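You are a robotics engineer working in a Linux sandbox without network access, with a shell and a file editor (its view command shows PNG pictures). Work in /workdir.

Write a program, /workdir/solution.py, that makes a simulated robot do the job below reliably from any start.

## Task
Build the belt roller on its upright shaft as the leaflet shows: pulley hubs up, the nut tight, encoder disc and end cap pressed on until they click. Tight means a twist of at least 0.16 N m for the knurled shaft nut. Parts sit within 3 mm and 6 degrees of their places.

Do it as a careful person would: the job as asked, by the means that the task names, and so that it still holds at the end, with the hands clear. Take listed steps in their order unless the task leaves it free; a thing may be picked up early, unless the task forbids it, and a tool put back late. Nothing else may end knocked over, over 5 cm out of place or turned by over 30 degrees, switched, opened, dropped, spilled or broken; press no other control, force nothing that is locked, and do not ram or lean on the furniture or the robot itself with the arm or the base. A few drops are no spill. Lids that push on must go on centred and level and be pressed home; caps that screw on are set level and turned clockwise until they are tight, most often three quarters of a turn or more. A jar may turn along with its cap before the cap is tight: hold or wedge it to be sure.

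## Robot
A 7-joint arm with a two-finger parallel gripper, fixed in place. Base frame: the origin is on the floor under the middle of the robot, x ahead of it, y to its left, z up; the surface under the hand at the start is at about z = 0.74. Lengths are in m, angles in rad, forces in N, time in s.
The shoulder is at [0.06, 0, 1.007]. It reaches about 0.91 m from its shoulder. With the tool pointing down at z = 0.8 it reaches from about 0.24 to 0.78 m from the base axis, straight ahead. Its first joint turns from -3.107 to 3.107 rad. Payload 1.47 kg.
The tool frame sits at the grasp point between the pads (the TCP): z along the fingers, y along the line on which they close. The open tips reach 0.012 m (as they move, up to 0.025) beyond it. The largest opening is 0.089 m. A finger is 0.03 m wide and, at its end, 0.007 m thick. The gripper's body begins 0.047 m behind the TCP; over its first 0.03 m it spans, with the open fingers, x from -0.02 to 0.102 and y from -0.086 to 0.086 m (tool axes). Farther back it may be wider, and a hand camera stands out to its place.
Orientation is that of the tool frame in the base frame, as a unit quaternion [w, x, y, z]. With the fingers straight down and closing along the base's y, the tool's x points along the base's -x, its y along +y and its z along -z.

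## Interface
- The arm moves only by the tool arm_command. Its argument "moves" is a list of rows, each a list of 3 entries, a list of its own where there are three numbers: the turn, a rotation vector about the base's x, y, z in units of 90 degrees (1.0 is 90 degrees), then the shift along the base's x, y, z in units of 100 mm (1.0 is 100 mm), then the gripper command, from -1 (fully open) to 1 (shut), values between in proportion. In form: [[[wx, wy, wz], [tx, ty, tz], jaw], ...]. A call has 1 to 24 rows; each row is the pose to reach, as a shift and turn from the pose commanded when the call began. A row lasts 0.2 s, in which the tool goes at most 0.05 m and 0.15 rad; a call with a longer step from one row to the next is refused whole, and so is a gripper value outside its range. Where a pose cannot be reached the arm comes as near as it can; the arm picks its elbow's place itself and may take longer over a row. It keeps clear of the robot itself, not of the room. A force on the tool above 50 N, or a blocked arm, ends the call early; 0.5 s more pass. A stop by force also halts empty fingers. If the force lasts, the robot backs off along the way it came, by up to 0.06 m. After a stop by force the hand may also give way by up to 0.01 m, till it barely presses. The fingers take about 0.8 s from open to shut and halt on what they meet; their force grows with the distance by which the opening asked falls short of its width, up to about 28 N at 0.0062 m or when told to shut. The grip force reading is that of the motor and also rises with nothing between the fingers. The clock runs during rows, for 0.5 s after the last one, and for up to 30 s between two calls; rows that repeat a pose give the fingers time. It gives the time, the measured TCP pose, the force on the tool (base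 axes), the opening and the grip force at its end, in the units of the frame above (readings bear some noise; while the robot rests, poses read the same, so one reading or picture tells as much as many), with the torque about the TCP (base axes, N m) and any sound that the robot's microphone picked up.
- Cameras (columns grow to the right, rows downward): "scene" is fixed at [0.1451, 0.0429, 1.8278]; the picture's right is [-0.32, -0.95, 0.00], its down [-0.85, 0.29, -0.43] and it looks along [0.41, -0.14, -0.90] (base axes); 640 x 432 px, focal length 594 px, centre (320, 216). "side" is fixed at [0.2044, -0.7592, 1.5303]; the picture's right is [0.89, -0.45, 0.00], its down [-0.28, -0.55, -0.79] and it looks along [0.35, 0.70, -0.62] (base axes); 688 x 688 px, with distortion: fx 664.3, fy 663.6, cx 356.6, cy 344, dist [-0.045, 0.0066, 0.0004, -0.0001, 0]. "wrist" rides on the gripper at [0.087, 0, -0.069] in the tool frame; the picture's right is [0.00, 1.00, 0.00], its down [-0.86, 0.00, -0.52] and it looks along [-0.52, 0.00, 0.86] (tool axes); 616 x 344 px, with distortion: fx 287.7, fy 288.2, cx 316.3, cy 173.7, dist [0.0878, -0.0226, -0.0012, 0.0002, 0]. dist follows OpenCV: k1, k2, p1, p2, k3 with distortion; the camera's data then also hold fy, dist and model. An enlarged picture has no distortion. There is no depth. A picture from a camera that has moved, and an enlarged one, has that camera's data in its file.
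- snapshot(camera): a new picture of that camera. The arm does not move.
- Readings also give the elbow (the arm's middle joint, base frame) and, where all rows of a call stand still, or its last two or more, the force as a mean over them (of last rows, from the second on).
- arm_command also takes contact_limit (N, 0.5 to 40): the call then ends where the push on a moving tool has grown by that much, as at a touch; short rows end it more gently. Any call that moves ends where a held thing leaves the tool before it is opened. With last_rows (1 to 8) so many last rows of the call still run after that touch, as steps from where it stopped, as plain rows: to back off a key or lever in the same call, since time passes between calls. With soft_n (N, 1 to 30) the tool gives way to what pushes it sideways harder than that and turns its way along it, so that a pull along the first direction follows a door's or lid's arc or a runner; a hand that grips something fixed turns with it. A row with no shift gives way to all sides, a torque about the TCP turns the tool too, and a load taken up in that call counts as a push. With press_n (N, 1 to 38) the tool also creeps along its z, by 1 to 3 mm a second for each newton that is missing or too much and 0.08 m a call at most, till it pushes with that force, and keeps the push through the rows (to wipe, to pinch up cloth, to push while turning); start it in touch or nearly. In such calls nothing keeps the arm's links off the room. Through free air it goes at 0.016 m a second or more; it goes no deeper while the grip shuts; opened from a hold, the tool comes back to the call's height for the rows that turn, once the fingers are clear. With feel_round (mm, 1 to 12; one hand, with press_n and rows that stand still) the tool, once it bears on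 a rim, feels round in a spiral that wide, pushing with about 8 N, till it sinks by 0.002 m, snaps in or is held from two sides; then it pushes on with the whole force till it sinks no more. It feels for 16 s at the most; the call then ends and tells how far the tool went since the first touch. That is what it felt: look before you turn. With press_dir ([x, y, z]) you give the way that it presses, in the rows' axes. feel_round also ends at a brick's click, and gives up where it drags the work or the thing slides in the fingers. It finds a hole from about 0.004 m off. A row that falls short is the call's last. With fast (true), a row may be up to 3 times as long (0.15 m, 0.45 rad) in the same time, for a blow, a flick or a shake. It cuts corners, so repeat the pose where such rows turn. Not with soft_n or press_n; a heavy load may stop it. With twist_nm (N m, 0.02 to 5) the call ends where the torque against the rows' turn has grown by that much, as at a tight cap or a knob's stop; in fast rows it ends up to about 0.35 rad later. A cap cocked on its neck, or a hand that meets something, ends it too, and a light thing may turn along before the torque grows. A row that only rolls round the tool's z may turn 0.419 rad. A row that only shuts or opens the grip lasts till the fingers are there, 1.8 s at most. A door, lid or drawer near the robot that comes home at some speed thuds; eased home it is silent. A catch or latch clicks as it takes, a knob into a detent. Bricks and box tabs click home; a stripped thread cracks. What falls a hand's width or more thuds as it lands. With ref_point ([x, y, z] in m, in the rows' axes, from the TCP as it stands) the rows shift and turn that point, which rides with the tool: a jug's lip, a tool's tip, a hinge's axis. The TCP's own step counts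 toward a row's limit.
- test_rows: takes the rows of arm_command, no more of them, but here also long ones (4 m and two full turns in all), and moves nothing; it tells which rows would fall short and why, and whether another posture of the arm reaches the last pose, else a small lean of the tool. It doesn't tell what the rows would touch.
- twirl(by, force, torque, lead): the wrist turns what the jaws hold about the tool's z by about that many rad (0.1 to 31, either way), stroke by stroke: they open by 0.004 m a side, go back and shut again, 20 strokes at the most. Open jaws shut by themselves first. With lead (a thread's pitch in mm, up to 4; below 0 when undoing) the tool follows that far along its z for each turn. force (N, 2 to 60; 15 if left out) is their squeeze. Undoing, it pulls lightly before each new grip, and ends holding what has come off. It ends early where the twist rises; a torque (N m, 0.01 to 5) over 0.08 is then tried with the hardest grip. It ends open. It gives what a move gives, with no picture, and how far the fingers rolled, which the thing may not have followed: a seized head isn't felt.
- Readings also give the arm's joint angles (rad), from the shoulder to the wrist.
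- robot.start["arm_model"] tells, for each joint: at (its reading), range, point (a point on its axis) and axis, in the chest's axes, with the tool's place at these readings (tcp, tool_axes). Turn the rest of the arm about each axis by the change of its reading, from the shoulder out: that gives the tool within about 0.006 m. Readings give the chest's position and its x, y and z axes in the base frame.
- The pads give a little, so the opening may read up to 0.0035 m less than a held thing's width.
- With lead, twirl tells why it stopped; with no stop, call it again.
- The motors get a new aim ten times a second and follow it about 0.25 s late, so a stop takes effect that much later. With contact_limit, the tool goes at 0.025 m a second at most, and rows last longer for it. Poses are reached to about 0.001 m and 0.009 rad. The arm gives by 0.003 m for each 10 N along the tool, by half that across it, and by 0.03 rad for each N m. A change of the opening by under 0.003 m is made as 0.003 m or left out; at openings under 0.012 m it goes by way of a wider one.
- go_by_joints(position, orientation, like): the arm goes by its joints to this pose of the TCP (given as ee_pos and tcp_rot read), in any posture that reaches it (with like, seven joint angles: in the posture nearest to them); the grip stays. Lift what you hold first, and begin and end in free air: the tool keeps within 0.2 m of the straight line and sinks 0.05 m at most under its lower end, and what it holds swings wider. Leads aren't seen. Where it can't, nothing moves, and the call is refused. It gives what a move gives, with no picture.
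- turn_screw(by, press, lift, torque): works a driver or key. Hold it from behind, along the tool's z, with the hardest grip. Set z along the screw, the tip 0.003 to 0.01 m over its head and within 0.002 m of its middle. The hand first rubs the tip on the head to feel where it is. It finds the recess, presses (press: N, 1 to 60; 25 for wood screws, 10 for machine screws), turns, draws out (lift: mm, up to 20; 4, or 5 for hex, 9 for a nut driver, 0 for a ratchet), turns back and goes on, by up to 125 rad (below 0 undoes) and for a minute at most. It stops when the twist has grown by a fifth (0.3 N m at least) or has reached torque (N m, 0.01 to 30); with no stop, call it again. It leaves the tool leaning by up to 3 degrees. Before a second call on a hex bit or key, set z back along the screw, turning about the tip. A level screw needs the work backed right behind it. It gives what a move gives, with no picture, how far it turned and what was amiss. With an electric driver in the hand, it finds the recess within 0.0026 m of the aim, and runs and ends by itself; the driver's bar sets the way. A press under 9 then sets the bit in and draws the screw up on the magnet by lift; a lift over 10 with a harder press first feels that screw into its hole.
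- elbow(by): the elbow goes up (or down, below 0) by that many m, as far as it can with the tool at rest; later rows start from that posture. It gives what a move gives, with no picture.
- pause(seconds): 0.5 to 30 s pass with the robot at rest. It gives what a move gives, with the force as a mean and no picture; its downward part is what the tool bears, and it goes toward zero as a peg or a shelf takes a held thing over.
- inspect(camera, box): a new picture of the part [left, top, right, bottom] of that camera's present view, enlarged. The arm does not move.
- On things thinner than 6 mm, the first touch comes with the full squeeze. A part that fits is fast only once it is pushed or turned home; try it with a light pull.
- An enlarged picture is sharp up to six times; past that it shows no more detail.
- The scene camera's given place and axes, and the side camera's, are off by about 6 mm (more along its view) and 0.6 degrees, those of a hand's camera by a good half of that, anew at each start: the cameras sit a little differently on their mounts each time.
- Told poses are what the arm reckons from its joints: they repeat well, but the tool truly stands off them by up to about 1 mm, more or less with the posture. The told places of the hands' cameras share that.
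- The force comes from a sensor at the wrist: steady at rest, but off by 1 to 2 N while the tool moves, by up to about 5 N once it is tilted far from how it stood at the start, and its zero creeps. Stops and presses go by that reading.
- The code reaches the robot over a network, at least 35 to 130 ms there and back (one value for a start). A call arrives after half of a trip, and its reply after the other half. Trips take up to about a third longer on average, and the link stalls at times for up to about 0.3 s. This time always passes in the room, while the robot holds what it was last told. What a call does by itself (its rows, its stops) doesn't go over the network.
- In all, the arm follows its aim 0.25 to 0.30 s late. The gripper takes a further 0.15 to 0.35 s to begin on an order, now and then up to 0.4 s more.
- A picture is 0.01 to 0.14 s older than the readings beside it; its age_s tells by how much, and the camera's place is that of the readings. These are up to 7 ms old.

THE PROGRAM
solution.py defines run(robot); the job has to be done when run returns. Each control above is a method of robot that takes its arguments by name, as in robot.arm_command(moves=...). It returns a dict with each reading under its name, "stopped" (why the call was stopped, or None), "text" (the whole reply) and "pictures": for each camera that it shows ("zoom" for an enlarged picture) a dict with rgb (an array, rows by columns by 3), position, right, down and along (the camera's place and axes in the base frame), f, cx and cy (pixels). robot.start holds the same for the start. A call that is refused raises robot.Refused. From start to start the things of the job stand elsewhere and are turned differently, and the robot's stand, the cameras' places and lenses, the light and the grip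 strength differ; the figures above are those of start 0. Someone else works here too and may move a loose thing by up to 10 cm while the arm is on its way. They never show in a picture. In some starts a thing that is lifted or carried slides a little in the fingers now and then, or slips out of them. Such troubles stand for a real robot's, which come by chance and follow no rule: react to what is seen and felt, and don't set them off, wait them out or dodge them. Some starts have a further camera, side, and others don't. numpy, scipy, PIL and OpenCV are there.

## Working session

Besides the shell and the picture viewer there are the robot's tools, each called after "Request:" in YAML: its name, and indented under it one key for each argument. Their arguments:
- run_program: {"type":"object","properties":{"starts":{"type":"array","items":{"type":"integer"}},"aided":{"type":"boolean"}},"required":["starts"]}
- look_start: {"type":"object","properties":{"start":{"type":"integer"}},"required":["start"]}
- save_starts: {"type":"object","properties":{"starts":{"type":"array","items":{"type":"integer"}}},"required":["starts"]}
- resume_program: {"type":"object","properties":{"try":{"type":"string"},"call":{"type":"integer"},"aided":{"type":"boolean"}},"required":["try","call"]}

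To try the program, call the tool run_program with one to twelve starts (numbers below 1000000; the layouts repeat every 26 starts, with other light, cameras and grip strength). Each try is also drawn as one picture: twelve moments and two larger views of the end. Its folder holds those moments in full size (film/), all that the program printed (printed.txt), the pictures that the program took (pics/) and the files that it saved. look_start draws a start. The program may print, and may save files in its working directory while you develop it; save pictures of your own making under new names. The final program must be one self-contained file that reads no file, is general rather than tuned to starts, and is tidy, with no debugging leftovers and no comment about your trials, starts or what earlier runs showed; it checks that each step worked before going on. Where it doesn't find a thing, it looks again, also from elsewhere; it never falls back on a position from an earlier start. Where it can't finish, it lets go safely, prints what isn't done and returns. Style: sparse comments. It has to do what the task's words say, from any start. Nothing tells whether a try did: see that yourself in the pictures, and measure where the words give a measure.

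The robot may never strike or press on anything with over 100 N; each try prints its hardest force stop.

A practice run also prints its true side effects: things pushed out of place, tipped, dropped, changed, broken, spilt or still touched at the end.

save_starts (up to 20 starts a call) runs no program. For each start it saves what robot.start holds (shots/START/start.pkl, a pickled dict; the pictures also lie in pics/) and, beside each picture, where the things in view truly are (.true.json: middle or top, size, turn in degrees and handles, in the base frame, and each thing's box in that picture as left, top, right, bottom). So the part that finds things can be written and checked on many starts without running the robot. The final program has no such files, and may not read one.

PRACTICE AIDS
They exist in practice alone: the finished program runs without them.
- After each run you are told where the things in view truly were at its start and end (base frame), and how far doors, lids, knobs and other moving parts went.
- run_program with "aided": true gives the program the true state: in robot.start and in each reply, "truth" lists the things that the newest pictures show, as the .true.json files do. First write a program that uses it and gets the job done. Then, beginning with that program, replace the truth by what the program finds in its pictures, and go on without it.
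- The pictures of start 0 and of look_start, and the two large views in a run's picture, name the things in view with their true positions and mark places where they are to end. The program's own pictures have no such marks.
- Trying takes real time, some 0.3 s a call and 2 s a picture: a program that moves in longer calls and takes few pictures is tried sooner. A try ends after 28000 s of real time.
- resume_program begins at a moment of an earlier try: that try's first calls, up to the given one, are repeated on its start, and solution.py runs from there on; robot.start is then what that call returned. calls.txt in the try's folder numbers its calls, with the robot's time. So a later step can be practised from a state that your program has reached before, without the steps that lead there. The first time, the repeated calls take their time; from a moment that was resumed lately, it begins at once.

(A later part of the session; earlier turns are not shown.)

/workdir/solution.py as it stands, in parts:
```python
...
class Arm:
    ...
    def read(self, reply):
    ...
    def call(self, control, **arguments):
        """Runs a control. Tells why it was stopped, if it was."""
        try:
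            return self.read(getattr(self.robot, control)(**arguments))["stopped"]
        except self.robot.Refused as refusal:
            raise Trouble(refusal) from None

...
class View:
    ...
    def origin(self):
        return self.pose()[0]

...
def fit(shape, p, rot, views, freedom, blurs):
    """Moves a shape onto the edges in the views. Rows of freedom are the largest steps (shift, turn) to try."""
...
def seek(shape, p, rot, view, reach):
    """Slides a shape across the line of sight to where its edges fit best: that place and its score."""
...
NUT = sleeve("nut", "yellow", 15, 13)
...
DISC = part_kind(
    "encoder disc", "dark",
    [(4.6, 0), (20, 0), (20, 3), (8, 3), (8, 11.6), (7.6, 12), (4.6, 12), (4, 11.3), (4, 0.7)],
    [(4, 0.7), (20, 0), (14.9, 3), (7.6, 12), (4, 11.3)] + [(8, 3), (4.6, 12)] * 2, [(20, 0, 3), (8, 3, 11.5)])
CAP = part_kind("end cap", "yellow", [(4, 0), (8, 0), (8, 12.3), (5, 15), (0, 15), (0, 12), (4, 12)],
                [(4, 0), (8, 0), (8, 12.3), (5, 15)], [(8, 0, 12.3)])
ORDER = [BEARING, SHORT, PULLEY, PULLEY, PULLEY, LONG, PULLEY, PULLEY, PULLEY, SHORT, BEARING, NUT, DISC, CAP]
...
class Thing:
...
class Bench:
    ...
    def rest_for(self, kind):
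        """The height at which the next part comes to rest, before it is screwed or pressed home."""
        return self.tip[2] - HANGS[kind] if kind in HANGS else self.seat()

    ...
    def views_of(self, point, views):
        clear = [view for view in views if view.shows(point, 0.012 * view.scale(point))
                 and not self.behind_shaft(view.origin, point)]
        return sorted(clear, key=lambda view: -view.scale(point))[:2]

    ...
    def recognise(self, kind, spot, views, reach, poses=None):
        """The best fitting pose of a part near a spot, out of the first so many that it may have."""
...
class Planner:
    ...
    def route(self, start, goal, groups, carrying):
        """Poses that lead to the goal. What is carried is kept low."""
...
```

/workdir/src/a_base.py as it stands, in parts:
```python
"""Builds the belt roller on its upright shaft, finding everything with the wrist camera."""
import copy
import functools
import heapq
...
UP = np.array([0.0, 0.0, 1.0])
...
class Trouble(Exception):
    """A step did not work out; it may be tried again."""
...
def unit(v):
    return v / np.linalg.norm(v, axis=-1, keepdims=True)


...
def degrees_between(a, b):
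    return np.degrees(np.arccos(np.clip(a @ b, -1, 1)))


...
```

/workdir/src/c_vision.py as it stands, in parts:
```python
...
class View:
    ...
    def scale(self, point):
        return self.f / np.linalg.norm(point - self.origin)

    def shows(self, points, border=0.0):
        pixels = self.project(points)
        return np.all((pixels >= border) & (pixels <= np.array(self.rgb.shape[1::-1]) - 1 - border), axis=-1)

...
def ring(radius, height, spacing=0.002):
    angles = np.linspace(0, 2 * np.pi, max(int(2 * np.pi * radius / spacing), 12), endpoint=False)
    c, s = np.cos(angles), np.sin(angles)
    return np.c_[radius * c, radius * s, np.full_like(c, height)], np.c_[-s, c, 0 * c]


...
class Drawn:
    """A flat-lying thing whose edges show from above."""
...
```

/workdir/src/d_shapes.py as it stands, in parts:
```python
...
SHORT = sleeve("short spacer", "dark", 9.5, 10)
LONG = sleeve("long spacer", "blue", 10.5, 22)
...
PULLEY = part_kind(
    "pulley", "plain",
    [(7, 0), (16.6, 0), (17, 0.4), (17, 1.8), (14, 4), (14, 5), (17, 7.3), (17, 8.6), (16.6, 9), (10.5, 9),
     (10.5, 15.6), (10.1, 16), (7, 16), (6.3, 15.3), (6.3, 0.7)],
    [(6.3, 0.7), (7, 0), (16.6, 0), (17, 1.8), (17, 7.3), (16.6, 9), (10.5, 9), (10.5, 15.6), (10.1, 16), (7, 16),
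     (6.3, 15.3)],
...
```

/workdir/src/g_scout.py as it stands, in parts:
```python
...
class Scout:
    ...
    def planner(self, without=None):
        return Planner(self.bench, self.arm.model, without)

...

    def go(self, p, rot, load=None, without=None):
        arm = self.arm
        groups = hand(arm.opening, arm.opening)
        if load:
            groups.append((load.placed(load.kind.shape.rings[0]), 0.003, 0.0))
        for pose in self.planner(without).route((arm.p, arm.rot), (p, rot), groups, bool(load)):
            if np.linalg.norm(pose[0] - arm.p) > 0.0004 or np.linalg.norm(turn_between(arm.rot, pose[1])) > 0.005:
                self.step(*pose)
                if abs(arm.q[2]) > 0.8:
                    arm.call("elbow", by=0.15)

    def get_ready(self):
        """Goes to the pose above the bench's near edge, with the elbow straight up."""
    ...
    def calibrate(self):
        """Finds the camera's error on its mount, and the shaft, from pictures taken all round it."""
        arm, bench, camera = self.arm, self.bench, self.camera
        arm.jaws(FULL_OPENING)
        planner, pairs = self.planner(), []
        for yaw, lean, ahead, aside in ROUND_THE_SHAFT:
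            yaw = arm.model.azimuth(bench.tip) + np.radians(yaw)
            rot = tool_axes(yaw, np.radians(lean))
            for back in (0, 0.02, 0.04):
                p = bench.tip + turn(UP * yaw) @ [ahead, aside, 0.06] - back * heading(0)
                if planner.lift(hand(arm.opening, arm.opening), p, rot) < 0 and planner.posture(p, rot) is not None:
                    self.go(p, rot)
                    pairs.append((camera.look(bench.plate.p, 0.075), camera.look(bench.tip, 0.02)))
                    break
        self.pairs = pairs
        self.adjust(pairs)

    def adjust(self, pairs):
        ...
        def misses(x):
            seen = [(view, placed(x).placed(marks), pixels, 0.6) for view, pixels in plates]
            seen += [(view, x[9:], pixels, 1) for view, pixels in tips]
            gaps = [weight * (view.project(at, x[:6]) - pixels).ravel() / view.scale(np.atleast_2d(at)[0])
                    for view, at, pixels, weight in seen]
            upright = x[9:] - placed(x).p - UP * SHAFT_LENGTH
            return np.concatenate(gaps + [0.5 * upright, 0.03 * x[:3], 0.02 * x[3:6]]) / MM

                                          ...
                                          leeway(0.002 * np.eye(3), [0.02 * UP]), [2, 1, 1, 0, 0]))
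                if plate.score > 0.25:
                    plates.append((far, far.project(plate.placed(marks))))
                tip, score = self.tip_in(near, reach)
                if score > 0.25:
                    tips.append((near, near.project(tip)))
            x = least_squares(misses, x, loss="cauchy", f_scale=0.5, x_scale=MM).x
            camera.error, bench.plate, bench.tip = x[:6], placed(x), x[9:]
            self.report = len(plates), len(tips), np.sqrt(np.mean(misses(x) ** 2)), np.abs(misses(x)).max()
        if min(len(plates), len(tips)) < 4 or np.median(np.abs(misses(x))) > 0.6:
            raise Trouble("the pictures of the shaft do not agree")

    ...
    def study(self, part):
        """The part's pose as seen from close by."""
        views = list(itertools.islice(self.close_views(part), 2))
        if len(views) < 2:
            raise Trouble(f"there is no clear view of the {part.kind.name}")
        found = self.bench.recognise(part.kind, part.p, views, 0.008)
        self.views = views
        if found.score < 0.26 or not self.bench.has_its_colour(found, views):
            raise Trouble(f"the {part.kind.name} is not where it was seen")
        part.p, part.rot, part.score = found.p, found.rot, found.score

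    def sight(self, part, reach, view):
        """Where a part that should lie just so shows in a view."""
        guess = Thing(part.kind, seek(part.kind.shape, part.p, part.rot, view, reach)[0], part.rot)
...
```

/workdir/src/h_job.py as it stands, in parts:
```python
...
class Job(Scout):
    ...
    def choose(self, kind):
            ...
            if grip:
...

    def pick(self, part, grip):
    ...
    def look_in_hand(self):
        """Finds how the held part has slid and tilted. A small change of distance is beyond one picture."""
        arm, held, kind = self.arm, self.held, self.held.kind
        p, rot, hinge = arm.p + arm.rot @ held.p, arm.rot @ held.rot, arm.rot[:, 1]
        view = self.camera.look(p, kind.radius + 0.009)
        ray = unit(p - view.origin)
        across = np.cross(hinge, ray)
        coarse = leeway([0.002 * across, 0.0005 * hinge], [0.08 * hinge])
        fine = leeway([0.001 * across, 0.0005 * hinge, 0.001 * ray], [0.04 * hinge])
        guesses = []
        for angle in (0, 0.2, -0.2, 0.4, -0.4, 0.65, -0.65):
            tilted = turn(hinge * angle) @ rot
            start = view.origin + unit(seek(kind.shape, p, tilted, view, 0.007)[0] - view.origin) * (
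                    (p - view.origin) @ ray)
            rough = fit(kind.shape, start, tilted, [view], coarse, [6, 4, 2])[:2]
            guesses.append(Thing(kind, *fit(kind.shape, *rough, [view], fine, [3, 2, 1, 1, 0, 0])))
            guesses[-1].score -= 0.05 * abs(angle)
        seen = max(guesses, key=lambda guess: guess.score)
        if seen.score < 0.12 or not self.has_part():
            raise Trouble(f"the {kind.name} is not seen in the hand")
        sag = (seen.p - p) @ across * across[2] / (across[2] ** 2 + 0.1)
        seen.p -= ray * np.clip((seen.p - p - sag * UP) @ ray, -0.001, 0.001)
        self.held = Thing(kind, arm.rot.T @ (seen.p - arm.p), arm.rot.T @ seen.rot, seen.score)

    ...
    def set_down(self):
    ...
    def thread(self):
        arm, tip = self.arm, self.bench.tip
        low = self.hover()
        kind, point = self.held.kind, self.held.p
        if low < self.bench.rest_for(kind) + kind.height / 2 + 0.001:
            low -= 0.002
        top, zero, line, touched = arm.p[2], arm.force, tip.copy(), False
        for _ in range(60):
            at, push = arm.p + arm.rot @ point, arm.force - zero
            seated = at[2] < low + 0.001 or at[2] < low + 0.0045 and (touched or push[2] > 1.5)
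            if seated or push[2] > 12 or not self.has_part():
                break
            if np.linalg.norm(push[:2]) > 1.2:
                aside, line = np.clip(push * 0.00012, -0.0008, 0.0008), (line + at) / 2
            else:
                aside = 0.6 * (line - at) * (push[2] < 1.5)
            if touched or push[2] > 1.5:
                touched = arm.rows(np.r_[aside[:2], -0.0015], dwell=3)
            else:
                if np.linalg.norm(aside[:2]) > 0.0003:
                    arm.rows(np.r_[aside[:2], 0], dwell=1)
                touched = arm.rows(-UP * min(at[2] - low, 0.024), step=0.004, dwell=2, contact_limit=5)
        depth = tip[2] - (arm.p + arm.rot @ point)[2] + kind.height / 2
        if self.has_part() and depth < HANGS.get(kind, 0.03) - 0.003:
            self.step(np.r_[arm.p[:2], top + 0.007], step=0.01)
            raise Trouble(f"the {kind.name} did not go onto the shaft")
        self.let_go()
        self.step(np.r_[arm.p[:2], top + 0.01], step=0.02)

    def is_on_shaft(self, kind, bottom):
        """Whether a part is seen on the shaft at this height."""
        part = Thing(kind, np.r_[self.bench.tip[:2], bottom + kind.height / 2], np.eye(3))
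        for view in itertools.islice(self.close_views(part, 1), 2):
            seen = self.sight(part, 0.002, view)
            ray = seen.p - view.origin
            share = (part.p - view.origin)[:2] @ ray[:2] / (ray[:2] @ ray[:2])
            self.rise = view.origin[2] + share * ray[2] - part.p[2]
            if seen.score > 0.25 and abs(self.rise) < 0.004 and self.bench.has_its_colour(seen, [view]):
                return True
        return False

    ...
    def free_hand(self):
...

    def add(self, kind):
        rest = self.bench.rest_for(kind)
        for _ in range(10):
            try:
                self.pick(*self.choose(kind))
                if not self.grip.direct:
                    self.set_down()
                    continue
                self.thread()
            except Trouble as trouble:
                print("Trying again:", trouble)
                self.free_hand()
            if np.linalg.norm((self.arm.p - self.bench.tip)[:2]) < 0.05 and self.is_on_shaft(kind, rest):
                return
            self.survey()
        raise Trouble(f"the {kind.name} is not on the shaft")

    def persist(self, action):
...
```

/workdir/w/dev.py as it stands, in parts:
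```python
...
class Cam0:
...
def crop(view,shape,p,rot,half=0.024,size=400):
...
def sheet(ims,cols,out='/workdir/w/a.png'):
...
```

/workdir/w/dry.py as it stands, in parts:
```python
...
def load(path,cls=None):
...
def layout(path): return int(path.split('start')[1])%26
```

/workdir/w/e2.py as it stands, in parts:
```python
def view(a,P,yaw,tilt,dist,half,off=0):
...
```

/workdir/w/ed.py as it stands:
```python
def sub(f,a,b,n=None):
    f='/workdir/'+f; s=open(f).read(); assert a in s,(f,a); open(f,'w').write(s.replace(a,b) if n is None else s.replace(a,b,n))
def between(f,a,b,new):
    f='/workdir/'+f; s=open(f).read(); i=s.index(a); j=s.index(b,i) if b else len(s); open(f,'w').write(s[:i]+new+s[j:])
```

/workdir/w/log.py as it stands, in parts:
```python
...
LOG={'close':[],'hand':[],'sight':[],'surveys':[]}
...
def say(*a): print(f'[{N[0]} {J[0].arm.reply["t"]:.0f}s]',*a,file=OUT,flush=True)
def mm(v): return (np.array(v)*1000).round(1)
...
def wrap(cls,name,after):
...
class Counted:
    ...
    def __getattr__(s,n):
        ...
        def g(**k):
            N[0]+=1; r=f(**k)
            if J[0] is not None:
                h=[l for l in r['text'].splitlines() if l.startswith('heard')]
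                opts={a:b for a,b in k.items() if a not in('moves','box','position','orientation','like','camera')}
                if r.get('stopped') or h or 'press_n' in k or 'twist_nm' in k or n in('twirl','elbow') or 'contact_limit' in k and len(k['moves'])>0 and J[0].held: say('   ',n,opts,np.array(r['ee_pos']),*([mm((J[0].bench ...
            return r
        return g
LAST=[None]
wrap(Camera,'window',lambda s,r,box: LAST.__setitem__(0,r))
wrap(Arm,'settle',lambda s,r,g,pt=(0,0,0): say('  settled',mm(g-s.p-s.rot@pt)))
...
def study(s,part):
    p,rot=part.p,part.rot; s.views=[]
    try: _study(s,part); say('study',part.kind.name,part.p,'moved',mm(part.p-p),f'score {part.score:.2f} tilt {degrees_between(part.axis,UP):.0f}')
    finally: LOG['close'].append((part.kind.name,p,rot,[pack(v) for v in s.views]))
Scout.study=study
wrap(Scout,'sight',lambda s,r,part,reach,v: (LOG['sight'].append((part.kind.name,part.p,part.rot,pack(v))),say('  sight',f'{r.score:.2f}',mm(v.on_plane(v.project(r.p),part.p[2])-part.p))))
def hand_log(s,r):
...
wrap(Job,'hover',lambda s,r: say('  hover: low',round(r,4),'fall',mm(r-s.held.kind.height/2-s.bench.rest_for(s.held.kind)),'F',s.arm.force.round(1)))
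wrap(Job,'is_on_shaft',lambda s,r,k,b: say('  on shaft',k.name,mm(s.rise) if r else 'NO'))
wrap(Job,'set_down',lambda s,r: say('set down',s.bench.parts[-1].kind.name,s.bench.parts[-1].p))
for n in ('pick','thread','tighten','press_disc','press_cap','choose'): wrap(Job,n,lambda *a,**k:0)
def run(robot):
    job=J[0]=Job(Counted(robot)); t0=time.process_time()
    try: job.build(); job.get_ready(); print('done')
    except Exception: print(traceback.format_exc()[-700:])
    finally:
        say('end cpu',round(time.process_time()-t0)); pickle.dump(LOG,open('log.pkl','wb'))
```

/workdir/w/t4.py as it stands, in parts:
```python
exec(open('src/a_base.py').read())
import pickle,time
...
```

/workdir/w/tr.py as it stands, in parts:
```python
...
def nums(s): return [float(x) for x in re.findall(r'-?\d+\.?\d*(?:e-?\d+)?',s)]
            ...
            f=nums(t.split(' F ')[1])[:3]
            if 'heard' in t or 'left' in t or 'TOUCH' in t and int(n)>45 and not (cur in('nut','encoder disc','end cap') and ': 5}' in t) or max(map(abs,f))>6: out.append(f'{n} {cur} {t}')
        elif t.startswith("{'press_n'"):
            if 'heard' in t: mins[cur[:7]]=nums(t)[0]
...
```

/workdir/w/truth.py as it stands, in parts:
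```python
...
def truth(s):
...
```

```bash
cd /workdir && python - <<'E'
exec(open('w/ed.py').read())
sub('src/h_job.py','''            start = view.origin + unit(seek(kind.shape, p, tilted, view, 0.007)[0] - view.origin) * (
                    (p - view.origin) @ ray)
            rough = fit(kind.shape, start, tilted, [view], coarse, [6, 4, 2])[:2]
''','''            shift = seek(kind.shape, p, tilted, view, 0.007)[0] - p
            rough = fit(kind.shape, p + shift - ray * (shift @ ray), tilted, [view], coarse, [6, 4, 2])[:2]
''')
sub('src/h_job.py','''        top, zero, line, touched =''','''        arm.call("pause", seconds=0.5)
        top, zero, line, touched =''')
sub('src/h_job.py','''            self.rise = view.origin[2] + share * ray[2] - part.p[2]
            if seen.score > 0.25 and abs(self.rise) < 0.004 and''','''            rise = view.origin[2] + share * ray[2] - part.p[2]
            if seen.score > 0.25 and abs(rise) < 0.004 and''')
between('src/h_job.py','    def add(self, kind):',None,'''    def persist(self, action, *arguments):
        for _ in range(2):
            try:
                return action(*arguments)
            except Trouble as trouble:
                print("Trying again:", trouble)
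                self.get_ready()
        return action(*arguments)

    def add(self, kind):
        for _ in range(10):
            try:
                self.pick(*self.choose(kind))
                if not self.grip.direct:
                    self.set_down()
                    continue
                self.thread()
            except Trouble as trouble:
                print("Trying again:", trouble)
                self.free_hand()
            at_shaft = np.linalg.norm((self.arm.p - self.bench.tip)[:2]) < 0.05
            if at_shaft and self.persist(self.is_on_shaft, kind, self.bench.rest_for(kind)):
                return
            self.persist(self.survey)
        raise Trouble(f"the {kind.name} is not on the shaft")

    def build(self):
        self.persist(self.prepare)
        finishes = {NUT: self.tighten, DISC: self.press_disc, CAP: self.press_cap}
        for kind in ORDER:
            self.arm.sounds.clear()
            self.add(kind)
            if kind in finishes:
                self.persist(finishes[kind])
            self.bench.stack.append(kind)
''')
sub('src/g_scout.py','def go(self, p, rot, load=None, without=None):','def go(self, p, rot, load=None):')
sub('src/g_scout.py','self.planner(without).route(','self.planner().route(')
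sub('src/g_scout.py','        self.pairs = pairs\n','')
sub('src/g_scout.py','            self.report = len(plates), len(tips), np.sqrt(np.mean(misses(x) ** 2)), np.abs(misses(x)).max()\n','')
sub('src/g_scout.py','        self.views = views\n','')
sub('src/a_base.py','import copy\n','import contextlib\nimport copy\n')
open('src/z_run.py','w').write('''

def run(robot):
    job = Job(robot)
    try:
        job.build()
    except Exception as error:
        print(f"Stopped: {error}.")
        print("Not done:", ", ".join(kind.name for kind in ORDER[len(job.bench.stack):]))
    else:
        print("The belt roller is built: the nut is tight, and the encoder disc and the end cap have clicked.")
    for step in (job.free_hand, job.get_ready):
        with contextlib.suppress(Trouble):
            step()
''')
sub('w/log.py','''    p,rot=part.p,part.rot; s.views=[]
''','''    p,rot=part.p,part.rot; s.views=SEEN; SEEN.clear()
''')
sub('w/log.py','''LAST=[None]
wrap(Camera,'window',lambda s,r,box: LAST.__setitem__(0,r))''','''LAST=[None]; SEEN=[]; SIGHT=[None]
wrap(Camera,'window',lambda s,r,box: (LAST.__setitem__(0,r),SEEN.append(r)))
def rise(s):
    part,v,seen=SIGHT[0]; ray=seen.p-v.origin
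    return v.origin[2]+(part.p-v.origin)[:2]@ray[:2]/(ray[:2]@ray[:2])*ray[2]-part.p[2]''')
sub('w/log.py',"wrap(Scout,'sight',lambda s,r,part,reach,v: (","wrap(Scout,'sight',lambda s,r,part,reach,v: (SIGHT.__setitem__(0,(part,v,r)),")
sub('w/log.py',"mm(s.rise)","mm(rise(s))")
sub('w/log.py',"'contact_limit' in k and len(k['moves'])>0 and J[0].held:","INSIDE and n=='arm_command' and J[0].held:")
between('w/log.py','def run(robot):',None,'''INSIDE=[]
wrap(Job,'hover',lambda s,r: INSIDE.append(1))
wrap(Job,'let_go',lambda s,r: INSIDE.clear())
wrap(Job,'__init__',lambda s,r,robot: J.__setitem__(0,s))
_build=Job.build
def build(s):
    try: _build(s)
    except Exception: print(traceback.format_exc()[-700:]); raise
Job.build=build
final_run=run
def run(robot):
    t0=time.process_time()
    try: final_run(Counted(robot))
    finally:
        say('end cpu',round(time.process_time()-t0)); pickle.dump(LOG,open('log.pkl','wb'))
''')
sub('w/log.py',"wrap(Job,'let_go',lambda s,r: INSIDE.clear())","wrap(Job,'let_go',lambda s,r: INSIDE.clear()); wrap(Job,'free_hand',lambda s,r: INSIDE.clear())")
sub('w/tr.py','''        elif t.startswith("{'press_n'"):''','''        elif t.startswith("{} ") and 'row' not in t and 'heard' not in t:
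            f=nums(t.split(' F ')[1])[:3]; mins['plain']=mins.get('plain',0)+1
            if max(map(abs,f))>7: out.append(f'{n} {cur} {t}')
        elif t.startswith("{'press_n'"):''')
sub('w/tr.py','''if 'heard' in t or 'left' in t or 'TOUCH' in t and int(n)>45 and not (cur in('nut','encoder disc','end cap') and ': 5}' in t) or max''','''if 'TOUCH' in t: mins['touch']=mins.get('touch',0)+1
            if 'heard' in t or 'left' in t or 'TOUCH' in t and int(n)>45 and ': 5}' not in t or max''')
E
w/mk.sh src/z_run.py w/log.py && python -c "
import ast;ast.parse(open('solution.py').read())" && OMP_NUM_THREADS=1 python - <<'E'
exec(open('w/dry.py').read())
# nut recognition with the new model on logged surveys and close views
for path in sorted(glob.glob('runs/024_*')+glob.glob('runs/030_*')):
    d=pickle.load(open(path+'/log.pkl','rb'))
    s,b,V,d=load(path); t=[t for t in truth(layout(path)) if 'nut' in t['name']][0]; p=np.array(t['centre'])
    r=b.recognise(NUT,p,b.views_of(p,V),0.01); o=[f'{r.score:.2f} {degrees_between(r.axis,UP):.0f} {((r.p-p)*1000).round(1)}']
    for c in [c for c in d.get('close',[]) if c[0]=='nut'][:1]:
        r=b.recognise(NUT,p,[View(x,s.camera) for x in c[3]],0.008); o.append(f'{r.score:.2f} {degrees_between(r.axis,UP):.0f} {((r.p-p)*1000).round(1)}')
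    for c in [c for c in d.get('sight',[]) if c[0]=='nut'][-2:]:
        r=s.sight(Thing(NUT,c[1],c[2]),0.002,View(c[3],s.camera)); o.append(f'{r.score:.2f}')
    print(path[-3:],t['tilt'],o)
E
```

```text
t80 0 ['0.69 0 [0.9 0.1 0.3]', '0.54 0 [ 0.8 -0.4  0.3]']
t86 49 ['0.49 51 [-0.7 -1.6  0.4]', '0.54 49 [-0.7 -1.7  0.2]']
t89 0 ['0.60 0 [-0.9  0.1  1. ]', '0.50 0 [-0.9 -0.5  1. ]']
t91 0 ['0.60 0 [ 2.6 -0.1  0.7]', '0.52 0 [2.4 1.  0.7]']
t97 14 ['0.52 0 [-1.   0.5 -1.6]']
t99 0 ['0.70 16 [-0.9 -2.4  2.3]', '0.51 0 [-0.5 -1.4  0.2]']
131 0 ['0.69 0 [-0.9  1.  -0.2]', '0.49 0 [-1.2  0.4 -0.2]', '0.41', '0.39']
132 0 ['0.64 8 [-0.3 -0.1  1.4]', '0.52 0 [-0.1 -0.8  0.3]', '0.39', '0.37']
133 0 ['0.64 0 [0.2 0.1 0.3]', '0.41 0 [0.2 0.4 0.3]', '0.39', '0.34']
134 0 ['0.65 0 [-1.2 -0.1 -0.1]', '0.57 0 [-1.   0.1 -0.1]', '0.42', '0.41']
135 0 ['0.65 0 [ 1.3 -0.3  0.3]', '0.50 0 [0.7 0.1 0.3]', '0.39', '0.37']
136 0 ['0.65 0 [ 0.6 -1.7  0.2]', '0.51 0 [-0.3 -1.2  0.2]', '0.45', '0.41']
```

Request:
run_program:
  starts: [137,138,139,140,141,142]

```text
start 137: the program ran to its end; ended at 1026 s after 625 calls; force stops 0; side effects: none; picture: runs/032_start137/film.png
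truly, at the start (base frame, m): ball bearing middle [0.367, 0.03, 0.744], turned -58.0 degrees; short spacer middle [0.445, 0.211, 0.745], turned -83.0 degrees; belt pulley middle [0.79, 0.268, 0.748], turned -172.0 degrees; belt pulley middle [0.475, 0.369, 0.748], turned -93.0 degrees; belt pulley middle [0.762, 0.339, 0.748], turned -135.0 degrees; long spacer middle [0.677, -0.322, 0.751], turned 162.0 degrees; belt pulley middle [0.564, 0.329, 0.754], turned 19.0 degrees; belt pulley middle [0.682, 0.508, 0.748], turned -36.0 degrees; belt pulley middle [0.717, 0.125, 0.748], turned 101.0 degrees; short spacer middle [0.718, 0.006, 0.745], turned -164.0 degrees; ball bearing middle [0.528, 0.037, 0.744], turned -60.0 degrees; knurled shaft nut middle [0.534, 0.165, 0.746], turned 66.0 degrees; encoder disc middle [0.524, 0.101, 0.746], turned -147.0 degrees; shaft end cap middle [0.518, 0.325, 0.747], turned 72.0 degrees
truly, at the end (base frame, m): ball bearing middle [0.635, 0.095, 0.923], turned -49.0 degrees; short spacer middle [0.635, 0.095, 0.787], turned -135.0 degrees; belt pulley middle [0.635, 0.095, 0.901], turned 136.0 degrees; belt pulley middle [0.635, 0.095, 0.831], turned -124.0 degrees; belt pulley middle [0.635, 0.095, 0.816], turned 112.0 degrees; long spacer middle [0.635, 0.095, 0.85], turned -153.0 degrees; belt pulley middle [0.635, 0.095, 0.885], turned 10.0 degrees; belt pulley middle [0.635, 0.095, 0.8], turned -94.0 degrees; belt pulley middle [0.635, 0.095, 0.869], turned 91.0 degrees; short spacer middle [0.635, 0.095, 0.914], turned -109.0 degrees; ball bearing middle [0.635, 0.095, 0.778], turned 54.0 degrees; knurled shaft nut middle [0.635, 0.095, 0.935], turned 62.0 degrees; encoder disc middle [0.635, 0.095, 0.949], turned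 -168.0 degrees; shaft end cap middle [0.635, 0.095, 0.963], turned 52.0 degrees; spacer board middle [0.645, -0.115, 0.747], turned -90.0 degrees
The belt roller is built: the nut is tight, and the encoder disc and the end cap have clicked.

start 138: the program ran to its end; ended at 1325 s after 752 calls; force stops 0; side effects: none; picture: runs/032_start138/film.png
truly, at the start (base frame, m): ball bearing middle [0.476, 0.006, 0.744], turned -13.0 degrees; short spacer middle [0.523, -0.139, 0.745], turned -134.0 degrees; belt pulley middle [0.434, 0.061, 0.748], turned 27.0 degrees; belt pulley middle [0.464, 0.153, 0.748], turned -67.0 degrees; belt pulley middle [0.49, 0.213, 0.748], turned 18.0 degrees; long spacer middle [0.711, -0.089, 0.751], turned 54.0 degrees; belt pulley middle [0.604, 0.109, 0.756], turned 156.0 degrees; belt pulley middle [0.504, -0.061, 0.748], turned -146.0 degrees; belt pulley middle [0.753, 0.067, 0.748], turned 114.0 degrees; short spacer middle [0.534, -0.259, 0.745], turned -63.0 degrees; ball bearing middle [0.727, -0.29, 0.752], turned -25.0 degrees; knurled shaft nut middle [0.589, -0.056, 0.753], turned -19.0 degrees; encoder disc middle [0.499, -0.197, 0.746], turned -76.0 degrees; shaft end cap middle [0.469, -0.117, 0.747], turned -2.0 degrees
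truly, at the end (base frame, m): ball bearing middle [0.635, -0.055, 0.923], turned -19.0 degrees; short spacer middle [0.635, -0.055, 0.787], turned 125.0 degrees; belt pulley middle [0.635, -0.055, 0.885], turned 11.0 degrees; belt pulley middle [0.635, -0.055, 0.869], turned -78.0 degrees; belt pulley middle [0.635, -0.055, 0.8], turned -27.0 degrees; long spacer middle [0.635, -0.055, 0.85], turned 69.0 degrees; belt pulley middle [0.635, -0.055, 0.816], turned -114.0 degrees; belt pulley middle [0.635, -0.055, 0.901], turned -137.0 degrees; belt pulley middle [0.635, -0.055, 0.831], turned 100.0 degrees; short spacer middle [0.635, -0.055, 0.914], turned -38.0 degrees; ball bearing middle [0.635, -0.055, 0.778], turned -111.0 degrees; knurled shaft nut middle [0.635, -0.055, 0.935], turned 131.0 degrees; encoder disc middle [0.635, -0.055, 0.949], turned -51.0 degrees; shaft end cap middle [0.635, -0.055, 0.963], turned 8.0 degrees; pulley board middle [0.645, 0.16, 0.747], turned -90.0 degrees
Trying again: the fingers did not shut on the short spacer as planned
The belt roller is built: the nut is tight, and the encoder disc and the end cap have clicked.

start 139: the program ran to its end; ended at 4326 s after 2155 calls; force stops 0; side effects: none; picture: runs/032_start139/film.png
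truly, at the start (base frame, m): ball bearing middle [0.605, -0.183, 0.744], turned 49.0 degrees; short spacer middle [0.578, -0.038, 0.745], turned -24.0 degrees; belt pulley middle [0.844, 0.058, 0.748], turned 151.0 degrees; belt pulley middle [0.437, 0.091, 0.748], turned 35.0 degrees; belt pulley middle [0.576, -0.088, 0.748], turned 4.0 degrees; long spacer middle [0.523, -0.176, 0.751], turned -78.0 degrees; belt pulley middle [0.61, 0.134, 0.753], turned -74.0 degrees; belt pulley middle [0.503, -0.102, 0.748], turned -38.0 degrees; belt pulley middle [0.805, 0.172, 0.748], turned 75.0 degrees; short spacer middle [0.652, -0.335, 0.753], turned -21.0 degrees; ball bearing middle [0.493, -0.237, 0.744], turned 144.0 degrees; knurled shaft nut middle [0.768, -0.133, 0.746], turned -120.0 degrees; encoder disc middle [0.779, 0.009, 0.746], turned -154.0 degrees; shaft end cap middle [0.551, 0.117, 0.747], turned 171.0 degrees
truly, at the end (base frame, m): ball bearing middle [0.685, -0.055, 0.778], turned 31.0 degrees; short spacer middle [0.685, -0.055, 0.787], turned -23.0 degrees; belt pulley middle [0.685, -0.055, 0.901], turned 87.0 degrees; belt pulley middle [0.685, -0.055, 0.832], turned 8.0 degrees; belt pulley middle [0.685, -0.055, 0.8], turned -24.0 degrees; long spacer middle [0.685, -0.055, 0.85], turned -75.0 degrees; belt pulley middle [0.685, -0.055, 0.869], turned -52.0 degrees; belt pulley middle [0.685, -0.055, 0.816], turned -137.0 degrees; belt pulley middle [0.685, -0.055, 0.885], turned 173.0 degrees; short spacer middle [0.652, -0.335, 0.753], turned -21.0 degrees; ball bearing middle [0.493, -0.237, 0.744], turned 144.0 degrees; knurled shaft nut middle [0.768, -0.133, 0.746], turned -120.0 degrees; encoder disc middle [0.802, -0.029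, 0.746], turned 177.0 degrees; shaft end cap middle [0.551, 0.117, 0.747], turned 171.0 degrees
Trying again: the short spacer is not where it was seen
Trying again: stopped in row 6: the held thing left the tool; the commanded pose is now the measured one
Trying again: stopped in row 5: the held thing left the tool; the commanded pose is now the measured one
Trying again: no pulley is in sight that the fingers can get at
Trying again: the pulley is not where it was seen
Trying again: no pulley is in sight that the fingers can get at
Trying again: the pulley is not where it was seen
Trying again: the pulley is not where it was seen
Trying again: no pulley is in sight that the fingers can get at
Trying again: the short spacer is not where it was seen
Trying again: no short spacer is in sight that the fingers can get at
Trying again: no short spacer is in sight that the fingers can get at
Trying again: no short spacer is in sight that the fingers can get at
Trying again: no short spacer is in sight that the fingers can get at
Trying again: the short spacer is not where it was seen
Trying again: the short spacer is not where it was seen
Trying again: no short spacer is in sight that the fingers can get at
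Trying again: no short spacer is in sight that the fingers can get at
Trying again: no short spacer is in sight that the fingers can get at
Traceback (most recent call last):
  File "solution.py", line 1567, in build
    try: _build(s)
         ~~~~~~^^^
  File "solution.py", line 1489, in build
    self.add(kind)
    ~~~~~~~~^^^^^^
  File "solution.py", line 1482, in add
    raise Trouble(f"the {kind.name} is not on the shaft")
<run_path>.Trouble: the short spacer is not on the shaft

Stopped: the short spacer is not on the shaft.
Not done: short spacer, bearing, nut, encoder disc, end cap

start 140: the program ran to its end; ended at 1326 s after 817 calls; force stops 0; side effects: none; picture: runs/032_start140/film.png
truly, at the start (base frame, m): ball bearing middle [0.775, 0.117, 0.744], turned -82.0 degrees; short spacer middle [0.7, -0.191, 0.753], turned -158.0 degrees; belt pulley middle [0.576, 0.372, 0.753], turned -13.0 degrees; belt pulley middle [0.556, 0.054, 0.748], turned 65.0 degrees; belt pulley middle [0.45, 0.047, 0.748], turned -158.0 degrees; long spacer middle [0.673, -0.338, 0.751], turned -175.0 degrees; belt pulley middle [0.719, 0.059, 0.748], turned 149.0 degrees; belt pulley middle [0.396, 0.129, 0.748], turned -114.0 degrees; belt pulley middle [0.564, -0.035, 0.748], turned 109.0 degrees; short spacer middle [0.601, -0.244, 0.753], turned -138.0 degrees; ball bearing middle [0.37, -0.037, 0.744], turned -167.0 degrees; knurled shaft nut middle [0.497, -0.112, 0.746], turned 136.0 degrees; encoder disc middle [0.524, 0.27, 0.746], turned 130.0 degrees; shaft end cap middle [0.515, -0.062, 0.747], turned 155.0 degrees
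truly, at the end (base frame, m): ball bearing middle [0.635, 0.045, 0.923], turned -169.0 degrees; short spacer middle [0.635, 0.044, 0.787], turned -168.0 degrees; belt pulley middle [0.635, 0.044, 0.901], turned -69.0 degrees; belt pulley middle [0.635, 0.045, 0.8], turned 43.0 degrees; belt pulley middle [0.635, 0.045, 0.869], turned -149.0 degrees; long spacer middle [0.635, 0.044, 0.85], turned -134.0 degrees; belt pulley middle [0.635, 0.045, 0.885], turned 118.0 degrees; belt pulley middle [0.635, 0.044, 0.831], turned -157.0 degrees; belt pulley middle [0.635, 0.045, 0.816], turned 103.0 degrees; short spacer middle [0.635, 0.045, 0.914], turned -59.0 degrees; ball bearing middle [0.635, 0.045, 0.778], turned 95.0 degrees; knurled shaft nut middle [0.635, 0.045, 0.935], turned 158.0 degrees; encoder disc middle [0.635, 0.045, 0.949], turned 108.0 degrees; shaft end cap middle [0.635, 0.045, 0.963], turned 174.0 degrees; spacer board middle [0.629, -0.169, 0.747], turned -88.0 degrees
Trying again: the fingers did not shut on the pulley as planned
Trying again: no way leads there
The belt roller is built: the nut is tight, and the encoder disc and the end cap have clicked.

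start 141: the program ran to its end; ended at 1085 s after 606 calls; force stops 0; side effects: none; picture: runs/032_start141/film.png
truly, at the start (base frame, m): ball bearing middle [0.578, -0.18, 0.752], turned 27.0 degrees; short spacer middle [0.702, -0.084, 0.753], turned 162.0 degrees; belt pulley middle [0.408, 0.105, 0.748], turned 78.0 degrees; belt pulley middle [0.546, 0.023, 0.748], turned -159.0 degrees; belt pulley middle [0.801, 0.306, 0.748], turned -34.0 degrees; long spacer middle [0.55, -0.231, 0.751], turned -97.0 degrees; belt pulley middle [0.46, 0.239, 0.748], turned 5.0 degrees; belt pulley middle [0.853, 0.153, 0.748], turned 17.0 degrees; belt pulley middle [0.686, 0.049, 0.754], turned 77.0 degrees; short spacer middle [0.728, -0.023, 0.745], turned -131.0 degrees; ball bearing middle [0.716, 0.106, 0.744], turned 130.0 degrees; knurled shaft nut middle [0.504, -0.215, 0.746], turned 131.0 degrees; encoder disc middle [0.493, 0.419, 0.746], turned 22.0 degrees; shaft end cap middle [0.537, 0.131, 0.747], turned -15.0 degrees
truly, at the end (base frame, m): ball bearing middle [0.635, 0.045, 0.778], turned 30.0 degrees; short spacer middle [0.702, -0.084, 0.753], turned 162.0 degrees; belt pulley middle [0.408, 0.105, 0.748], turned 78.0 degrees; belt pulley middle [0.635, 0.044, 0.816], turned 105.0 degrees; belt pulley middle [0.635, 0.045, 0.8], turned -90.0 degrees; long spacer middle [0.55, -0.231, 0.751], turned -97.0 degrees; belt pulley middle [0.635, 0.045, 0.832], turned -11.0 degrees; belt pulley middle [0.853, 0.153, 0.748], turned 17.0 degrees; belt pulley middle [0.686, 0.049, 0.754], turned 77.0 degrees; short spacer middle [0.635, 0.045, 0.787], turned -111.0 degrees; ball bearing middle [0.716, 0.106, 0.744],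 turned 130.0 degrees; knurled shaft nut middle [0.504, -0.215, 0.746], turned 131.0 degrees; encoder disc middle [0.493, 0.419, 0.746], turned 22.0 degrees; shaft end cap middle [0.537, 0.131, 0.747], turned -15.0 degrees; spacer board middle [0.652, -0.166, 0.747], turned -97.0 degrees
Trying again: the long spacer is not where it was seen
Trying again: the long spacer is not where it was seen
Trying again: the long spacer is not where it was seen
Trying again: the long spacer is not where it was seen
Trying again: the long spacer is not where it was seen
Trying again: the long spacer has moved
Trying again: the long spacer is not where it was seen
Trying again: the long spacer is not where it was seen
Trying again: the long spacer is not where it was seen
Trying again: the long spacer is not where it was seen
Traceback (most recent call last):
  File "solution.py", line 1567, in build
    try: _build(s)
         ~~~~~~^^^
  File "solution.py", line 1489, in build
    self.add(kind)
    ~~~~~~~~^^^^^^
  File "solution.py", line 1482, in add
    raise Trouble(f"the {kind.name} is not on the shaft")
<run_path>.Trouble: the long spacer is not on the shaft

Stopped: the long spacer is not on the shaft.
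Not done: long spacer, pulley, pulley, pulley, short spacer, bearing, nut, encoder disc, end cap

start 142: the program ran to its end; ended at 1171 s after 697 calls; force stops 0; side effects: none; picture: runs/032_start142/film.png
truly, at the start (base frame, m): ball bearing middle [0.571, -0.252, 0.752], turned 11.0 degrees; short spacer middle [0.571, 0.009, 0.745], turned -166.0 degrees; belt pulley middle [0.66, 0.347, 0.748], turned 94.0 degrees; belt pulley middle [0.731, -0.076, 0.748], turned 66.0 degrees; belt pulley middle [0.441, 0.164, 0.748], turned 103.0 degrees; long spacer middle [0.734, -0.144, 0.751], turned 0.0 degrees; belt pulley middle [0.615, 0.108, 0.756], turned -156.0 degrees; belt pulley middle [0.773, 0.196, 0.748], turned -40.0 degrees; belt pulley middle [0.503, 0.049, 0.748], turned -107.0 degrees; short spacer middle [0.611, -0.363, 0.745], turned -71.0 degrees; ball bearing middle [0.504, -0.31, 0.744], turned -153.0 degrees; knurled shaft nut middle [0.429, -0.026, 0.746], turned 119.0 degrees; encoder disc middle [0.507, -0.015, 0.746], turned 119.0 degrees; shaft end cap middle [0.751, 0.067, 0.747], turned -106.0 degrees
truly, at the end (base frame, m): ball bearing middle [0.635, -0.005, 0.923], turned 41.0 degrees; short spacer middle [0.635, -0.005, 0.914], turned 163.0 degrees; belt pulley middle [0.635, -0.005, 0.816], turned -48.0 degrees; belt pulley middle [0.635, -0.005, 0.885], turned 99.0 degrees; belt pulley middle [0.635, -0.005, 0.869], turned 77.0 degrees; long spacer middle [0.635, -0.005, 0.85], turned 29.0 degrees; belt pulley middle [0.635, -0.005, 0.8], turned 162.0 degrees; belt pulley middle [0.635, -0.005, 0.901], turned -42.0 degrees; belt pulley middle [0.635, -0.005, 0.831], turned -101.0 degrees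; short spacer middle [0.635, -0.005, 0.787], turned -143.0 degrees; ball bearing middle [0.635, -0.005, 0.778], turned -135.0 degrees; knurled shaft nut middle [0.635, -0.005, 0.935], turned 127.0 degrees; encoder disc middle [0.635, -0.005, 0.949], turned 134.0 degrees; shaft end cap middle [0.635, -0.005, 0.963], turned -107.0 degrees; pulley board middle [0.64, 0.201, 0.747], turned -91.0 degrees
Trying again: stopped in row 4: the held thing left the tool; the commanded pose is now the measured one
The belt roller is built: the nut is tight, and the encoder disc and the end cap have clicked.
```

```bash
cd /workdir; N=14 python w/tr.py 137 138 140 142 | cut -c1-200; N=16 python w/tr.py 141 | cut -c1-200;  N=44 python w/tr.py 139 | cut -c1-200
```

```text
== 032_start137 layout 7
   260 on shaft pulley 1.8
   297 on shaft long spacer -2.1
   343 study pulley [0.5639 0.3283 0.7538] moved [-0.4 0.3 0.1] score 0.49 tilt 24
   {'touch': 8, 'study': 0.49, 'sight': 0.35, 'hand': 0.32, 'plain': 27, 'twirls': 3, 'nutz': 0.9587, 'tight': 1, 'encoder': 30.0, 'end cap': 30.0, 'end': '625 1026s cpu 96'}
== 032_start138 layout 8
   69 parts 13 of 14 [('nut', [0.589, -0.056, 0.754], 0.48, 51)]
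   97 parts 13 of 14 [('nut', [0.589, -0.056, 0.754], 0.51, 52)]
   125 parts 14 of 14 [('nut', [0.589, -0.056, 0.754], 0.5, 52), ('short spacer', [0.521, -0.139, 0.755], 0.37, 0)]
   173 study short spacer [ 0.5231 -0.1387 0.7451] moved [ 1.8 0.1 -10.3] score 0.60 tilt 0
   186 TROUBLE in pick the fingers did not shut on the short spacer as planned
   215 parts 13 of 13 [('nut', [0.589, -0.055, 0.754], 0.48, 51)]
   222 study nut [ 0.5892 -0.0557 0.7535] moved [ 0.1 -0.2 -0.3] score 0.58 tilt 49
   236 nut {'contact_limit': 3} [ 0.4226 -0.0746 0.7706] [209.1 -0.5] F [1.7 0.4 1.9] open 0.03 row 10: TOUCH
   238 nut set down nut [ 0.4257 -0.0546 0.7554]
   612 study nut [ 0.4231 -0.054 0.7551] moved [-2.7 0.6 -0.2] score 0.44 tilt 90
   {'touch': 5, 'study': 0.44, 'sight': 0.38, 'hand': 0.31, 'plain': 29, 'twirls': 3, 'nutz': 0.9589, 'tight': 1, 'encoder': 22.0, 'end cap': 22.0, 'end': '752 1324s cpu 203'}
== 032_start140 layout 10
   483 study pulley [0.5759 0.3719 0.7521] moved [ 0.6 -0.3 0.3] score 0.56 tilt 17
   496 TROUBLE in pick the fingers did not shut on the pulley as planned
   523 parts 6 of 6 [('end cap', [0.514, -0.061, 0.748], 0.69, 10), ('pulley', [0.576, 0.373, 0.752], 0.4, 16)]
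   529 study pulley [0.5757 0.3721 0.7521] moved [-0.1 -0.6 0.3] score 0.55 tilt 17
   613 TROUBLE in hover no way leads there
   614 bearing {'contact_limit': 3} [0.7771 0.1089 0.7679] [-139.9 -72.4] F [-0.1 0.2 0.3] open 0.0276 row 11: TOUCH
   642 parts 4 of 4 []
   {'touch': 9, 'study': 0.43, 'sight': 0.36, 'hand': 0.28, 'plain': 32, 'twirls': 3, 'nutz': 0.9591, 'tight': 1, 'encoder': 22.0, 'end cap': 22.0, 'end': '817 1326s cpu 138'}
== 032_start142 layout 12
   215 pulley {} [0.7697 0.1929 0.8135] [-137.2 -202.5] F [0.4 0.6 0.2] open 0.0 row 4: the held thing left the tool; the commanded pose is
   215 TROUBLE in pick row 4: the held thing left the tool; the commanded pose is now the measured one
   243 parts 10 of 11 []
   271 parts 11 of 11 [('short spacer', [0.571, 0.009, 0.749], 0.44, 35)]
   484 study short spacer [0.5706 0.0086 0.7443] moved [-0.5 -0.7 -4.3] score 0.57 tilt 0
   {'touch': 3, 'study': 0.48, 'sight': 0.35, 'hand': 0.26, 'plain': 25, 'twirls': 3, 'nutz': 0.958, 'tight': 1, 'encoder': 38.0, 'end cap': 22.0, 'end': '697 1171s cpu 166'}
== 032_start141 layout 11
   109 bearing sight 0.26 [0.3 2.8 0. ]
   173 pulley hover: low 0.8869 fall 86.5 F [ 0.3 0. -0.4]
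   264 TROUBLE in choose the long spacer is not where it was seen
   292 parts 9 of 9 [('pulley', [0.687, 0.048, 0.754], 0.42, 23), ('long spacer', [0.55, -0.234, 0.755], 0.29, 52)]
   298 TROUBLE in choose the long spacer is not where it was seen
   326 parts 9 of 9 [('pulley', [0.687, 0.049, 0.754], 0.44, 24), ('long spacer', [0.55, -0.232, 0.751], 0.42, 89)]
   332 TROUBLE in choose the long spacer is not where it was seen
   360 parts 9 of 9 [('pulley', [0.687, 0.049, 0.754], 0.46, 23), ('encoder disc', [0.494, 0.419, 0.746], 0.37, 0), ('long spacer', [0.551, -0.232, 0.751], 0.41, 90)]
   366 TROUBLE in choose the long spacer is not where it was seen
   394 parts 9 of 9 [('pulley', [0.687, 0.049, 0.754], 0.44, 23), ('long spacer', [0.55, -0.232, 0.751], 0.42, 90)]
   400 TROUBLE in choose the long spacer is not where it was seen
   428 parts 9 of 9 [('pulley', [0.687, 0.049, 0.754], 0.42, 24), ('long spacer', [0.55, -0.232, 0.751], 0.36, 89)]
   434 study long spacer [ 0.5493 -0.2333 0.7447] moved [-0.9 -1.7 -6.4] score 0.27 tilt 91
   438 long spacer sight 0.16 [-8.1 1.7 0. ]
   438 TROUBLE in pick the long spacer has moved
   466 parts 9 of 9 [('pulley', [0.687, 0.049, 0.754], 0.43, 24), ('long spacer', [0.55, -0.234, 0.755], 0.29, 50)]
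   ... 8 more
   {'touch': 2, 'study': 0.27, 'sight': 0.16, 'hand': 0.3, 'plain': 12, 'end': '606 1085s cpu 365'}
== 032_start139 layout 9
   69 parts 13 of 14 [('pulley', [0.608, 0.133, 0.752], 0.42, 18)]
   97 parts 13 of 14 [('pulley', [0.608, 0.134, 0.752], 0.43, 18), ('short spacer', [0.845, 0.057, 0.747], 0.4, 18)]
   125 parts 14 of 14 [('pulley', [0.608, 0.134, 0.752], 0.42, 18), ('pulley', [0.651, -0.334, 0.755], 0.29, 0)]
   168 TROUBLE in choose the short spacer is not where it was seen
   197 parts 12 of 13 [('pulley', [0.608, 0.134, 0.752], 0.41, 18)]
   225 parts 12 of 13 [('encoder disc', [0.777, 0.009, 0.745], 0.38, 0), ('pulley', [0.608, 0.134, 0.752], 0.39, 17)]
   253 parts 11 of 13 [('pulley', [0.608, 0.134, 0.752], 0.4, 18), ('encoder disc', [0.768, -0.131, 0.745], 0.38, 0)]
   307 pulley {} [ 0.6803 -0.0559 1.0172] [ 1.1 -0.8] F [-0.4 0.7 0.1] open 0.0 row 6: the held thing left the tool; the commanded pose is heard: thud
   307 TROUBLE in hover row 6: the held thing left the tool; the commanded pose is now the measured one
   311 pulley sight 0.21 [2.9 4.5 0. ]
   314 pulley sight 0.20 [ 1.2 -4.9 0. ]
   314 on shaft pulley NO
   342 parts 11 of 12 [('pulley', [0.608, 0.134, 0.752], 0.4, 18), ('encoder disc', [0.8, -0.028, 0.745], 0.33, 0)]
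   370 parts 11 of 12 [('end cap', [0.548, 0.117, 0.748], 0.68, 9), ('pulley', [0.608, 0.134, 0.752], 0.42, 18), ('encoder disc', [0.8, -0.028, 0.745], 0.33, 0)]
   398 parts 10 of 12 [('pulley', [0.608, 0.134, 0.752], 0.4, 18), ('short spacer', [0.845, 0.058, 0.747], 0.41, 17)]
   561 study pulley [0.6082 0.1342 0.7523] moved [0.1 0.3 0. ] score 0.45 tilt 19
   571 pulley {} [0.6409 0.0025 0.8069] [ 25.1 -56.8] F [-0.4 0.5 -0.1] open 0.0 row 5: the held thing left the tool; the commanded pose is
   571 TROUBLE in hover row 5: the held thing left the tool; the commanded pose is now the measured one
   600 parts 7 of 8 [('encoder disc', [0.801, -0.028, 0.745], 0.3, 0)]
   628 parts 5 of 8 [('short spacer', [0.845, 0.058, 0.746], 0.4, 14)]
   656 parts 6 of 8 [('end cap', [0.549, 0.117, 0.748], 0.76, 9), ('short spacer', [0.844, 0.058, 0.747], 0.41, 15), ('pulley', [0.661, 0.004, 0.757], 0.29, 0)]
   701 study pulley [ 0.7966 -0.0022 0.7496] moved [-0.1 1.2 2.2] score 0.54 tilt 8
   733 TROUBLE in choose no pulley is in sight that the fingers can get at
   761 parts 5 of 6 []
   789 parts 5 of 6 [('short spacer', [0.845, 0.058, 0.747], 0.42, 17), ('pulley', [0.651, -0.334, 0.755], 0.29, 0)]
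   817 parts 5 of 6 [('end cap', [0.549, 0.117, 0.748], 0.75, 11), ('short spacer', [0.845, 0.058, 0.747], 0.4, 16), ('pulley', [0.651, -0.334, 0.755], 0.29, 0)]
   823 TROUBLE in choose the pulley is not where it was seen
   851 parts 5 of 6 []
   879 parts 5 of 6 [('pulley', [0.843, 0.058, 0.75], 0.45, 164)]
   907 parts 5 of 6 [('short spacer', [0.845, 0.057, 0.747], 0.42, 19)]
   907 TROUBLE in choose no pulley is in sight that the fingers can get at
   934 parts 5 of 6 []
   962 parts 5 of 6 [('short spacer', [0.845, 0.058, 0.747], 0.41, 15)]
   990 parts 5 of 6 [('short spacer', [0.845, 0.058, 0.747], 0.4, 16), ('pulley', [0.769, -0.129, 0.747], 0.27, 0)]
   996 TROUBLE in choose the pulley is not where it was seen
   1024 parts 5 of 6 []
   1052 parts 4 of 6 []
   1080 parts 6 of 6 [('short spacer', [0.845, 0.057, 0.747], 0.41, 19), ('pulley', [0.652, -0.334, 0.755], 0.29, 0)]
   1086 TROUBLE in choose the pulley is not where it was seen
   1114 parts 5 of 6 []
   1142 parts 5 of 6 [('pulley', [0.65, -0.333, 0.755], 0.29, 0)]
   1170 parts 4 of 6 [('end cap', [0.549, 0.117, 0.748], 0.76, 9), ('short spacer', [0.844, 0.058, 0.747], 0.39, 14)]
   1170 TROUBLE in choose no pulley is in sight that the fingers can get at
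   1198 parts 5 of 6 []
   ... 42 more
   {'touch': 2, 'study': 0.45, 'sight': 0.2, 'hand': 0.26, 'plain': 19, 'end': '2155 4326s cpu 1822'}
```

```bash
cd /workdir && cat > w/t32.py <<'E'
exec(open('w/dry.py').read())
ims=[]
d=pickle.load(open('runs/032_start141/log.pkl','rb')); cam=Cam0(d['error'])
for nm,p,rot,pics in [c for c in d['close'] if c[0]=='long spacer'][1:3]:
    for x in pics: ims.append(crop(View(x,cam),LONG.shape,p,rot,0.024,330))
d=pickle.load(open('runs/032_start139/log.pkl','rb')); cam=Cam0(d['error'])
V=[View(x,cam) for x in d['survey']]
for p,k in (([0.652,-0.335,0.753],SHORT),([0.844,0.058,0.748],PULLEY),([0.578,-0.038,0.745],SHORT)):
    p=np.array(p); near=sorted([v for v in V if v.shows(p,10)],key=lambda v:-v.scale(p))[:3]
    print(len(near))
    ims+=[crop(v,Drawn([ring(0.0001,0)]),p,np.eye(3),0.03,330) for v in near]
sheet(ims,4)
E
python w/t32.py
```

```text
2
2
3
```

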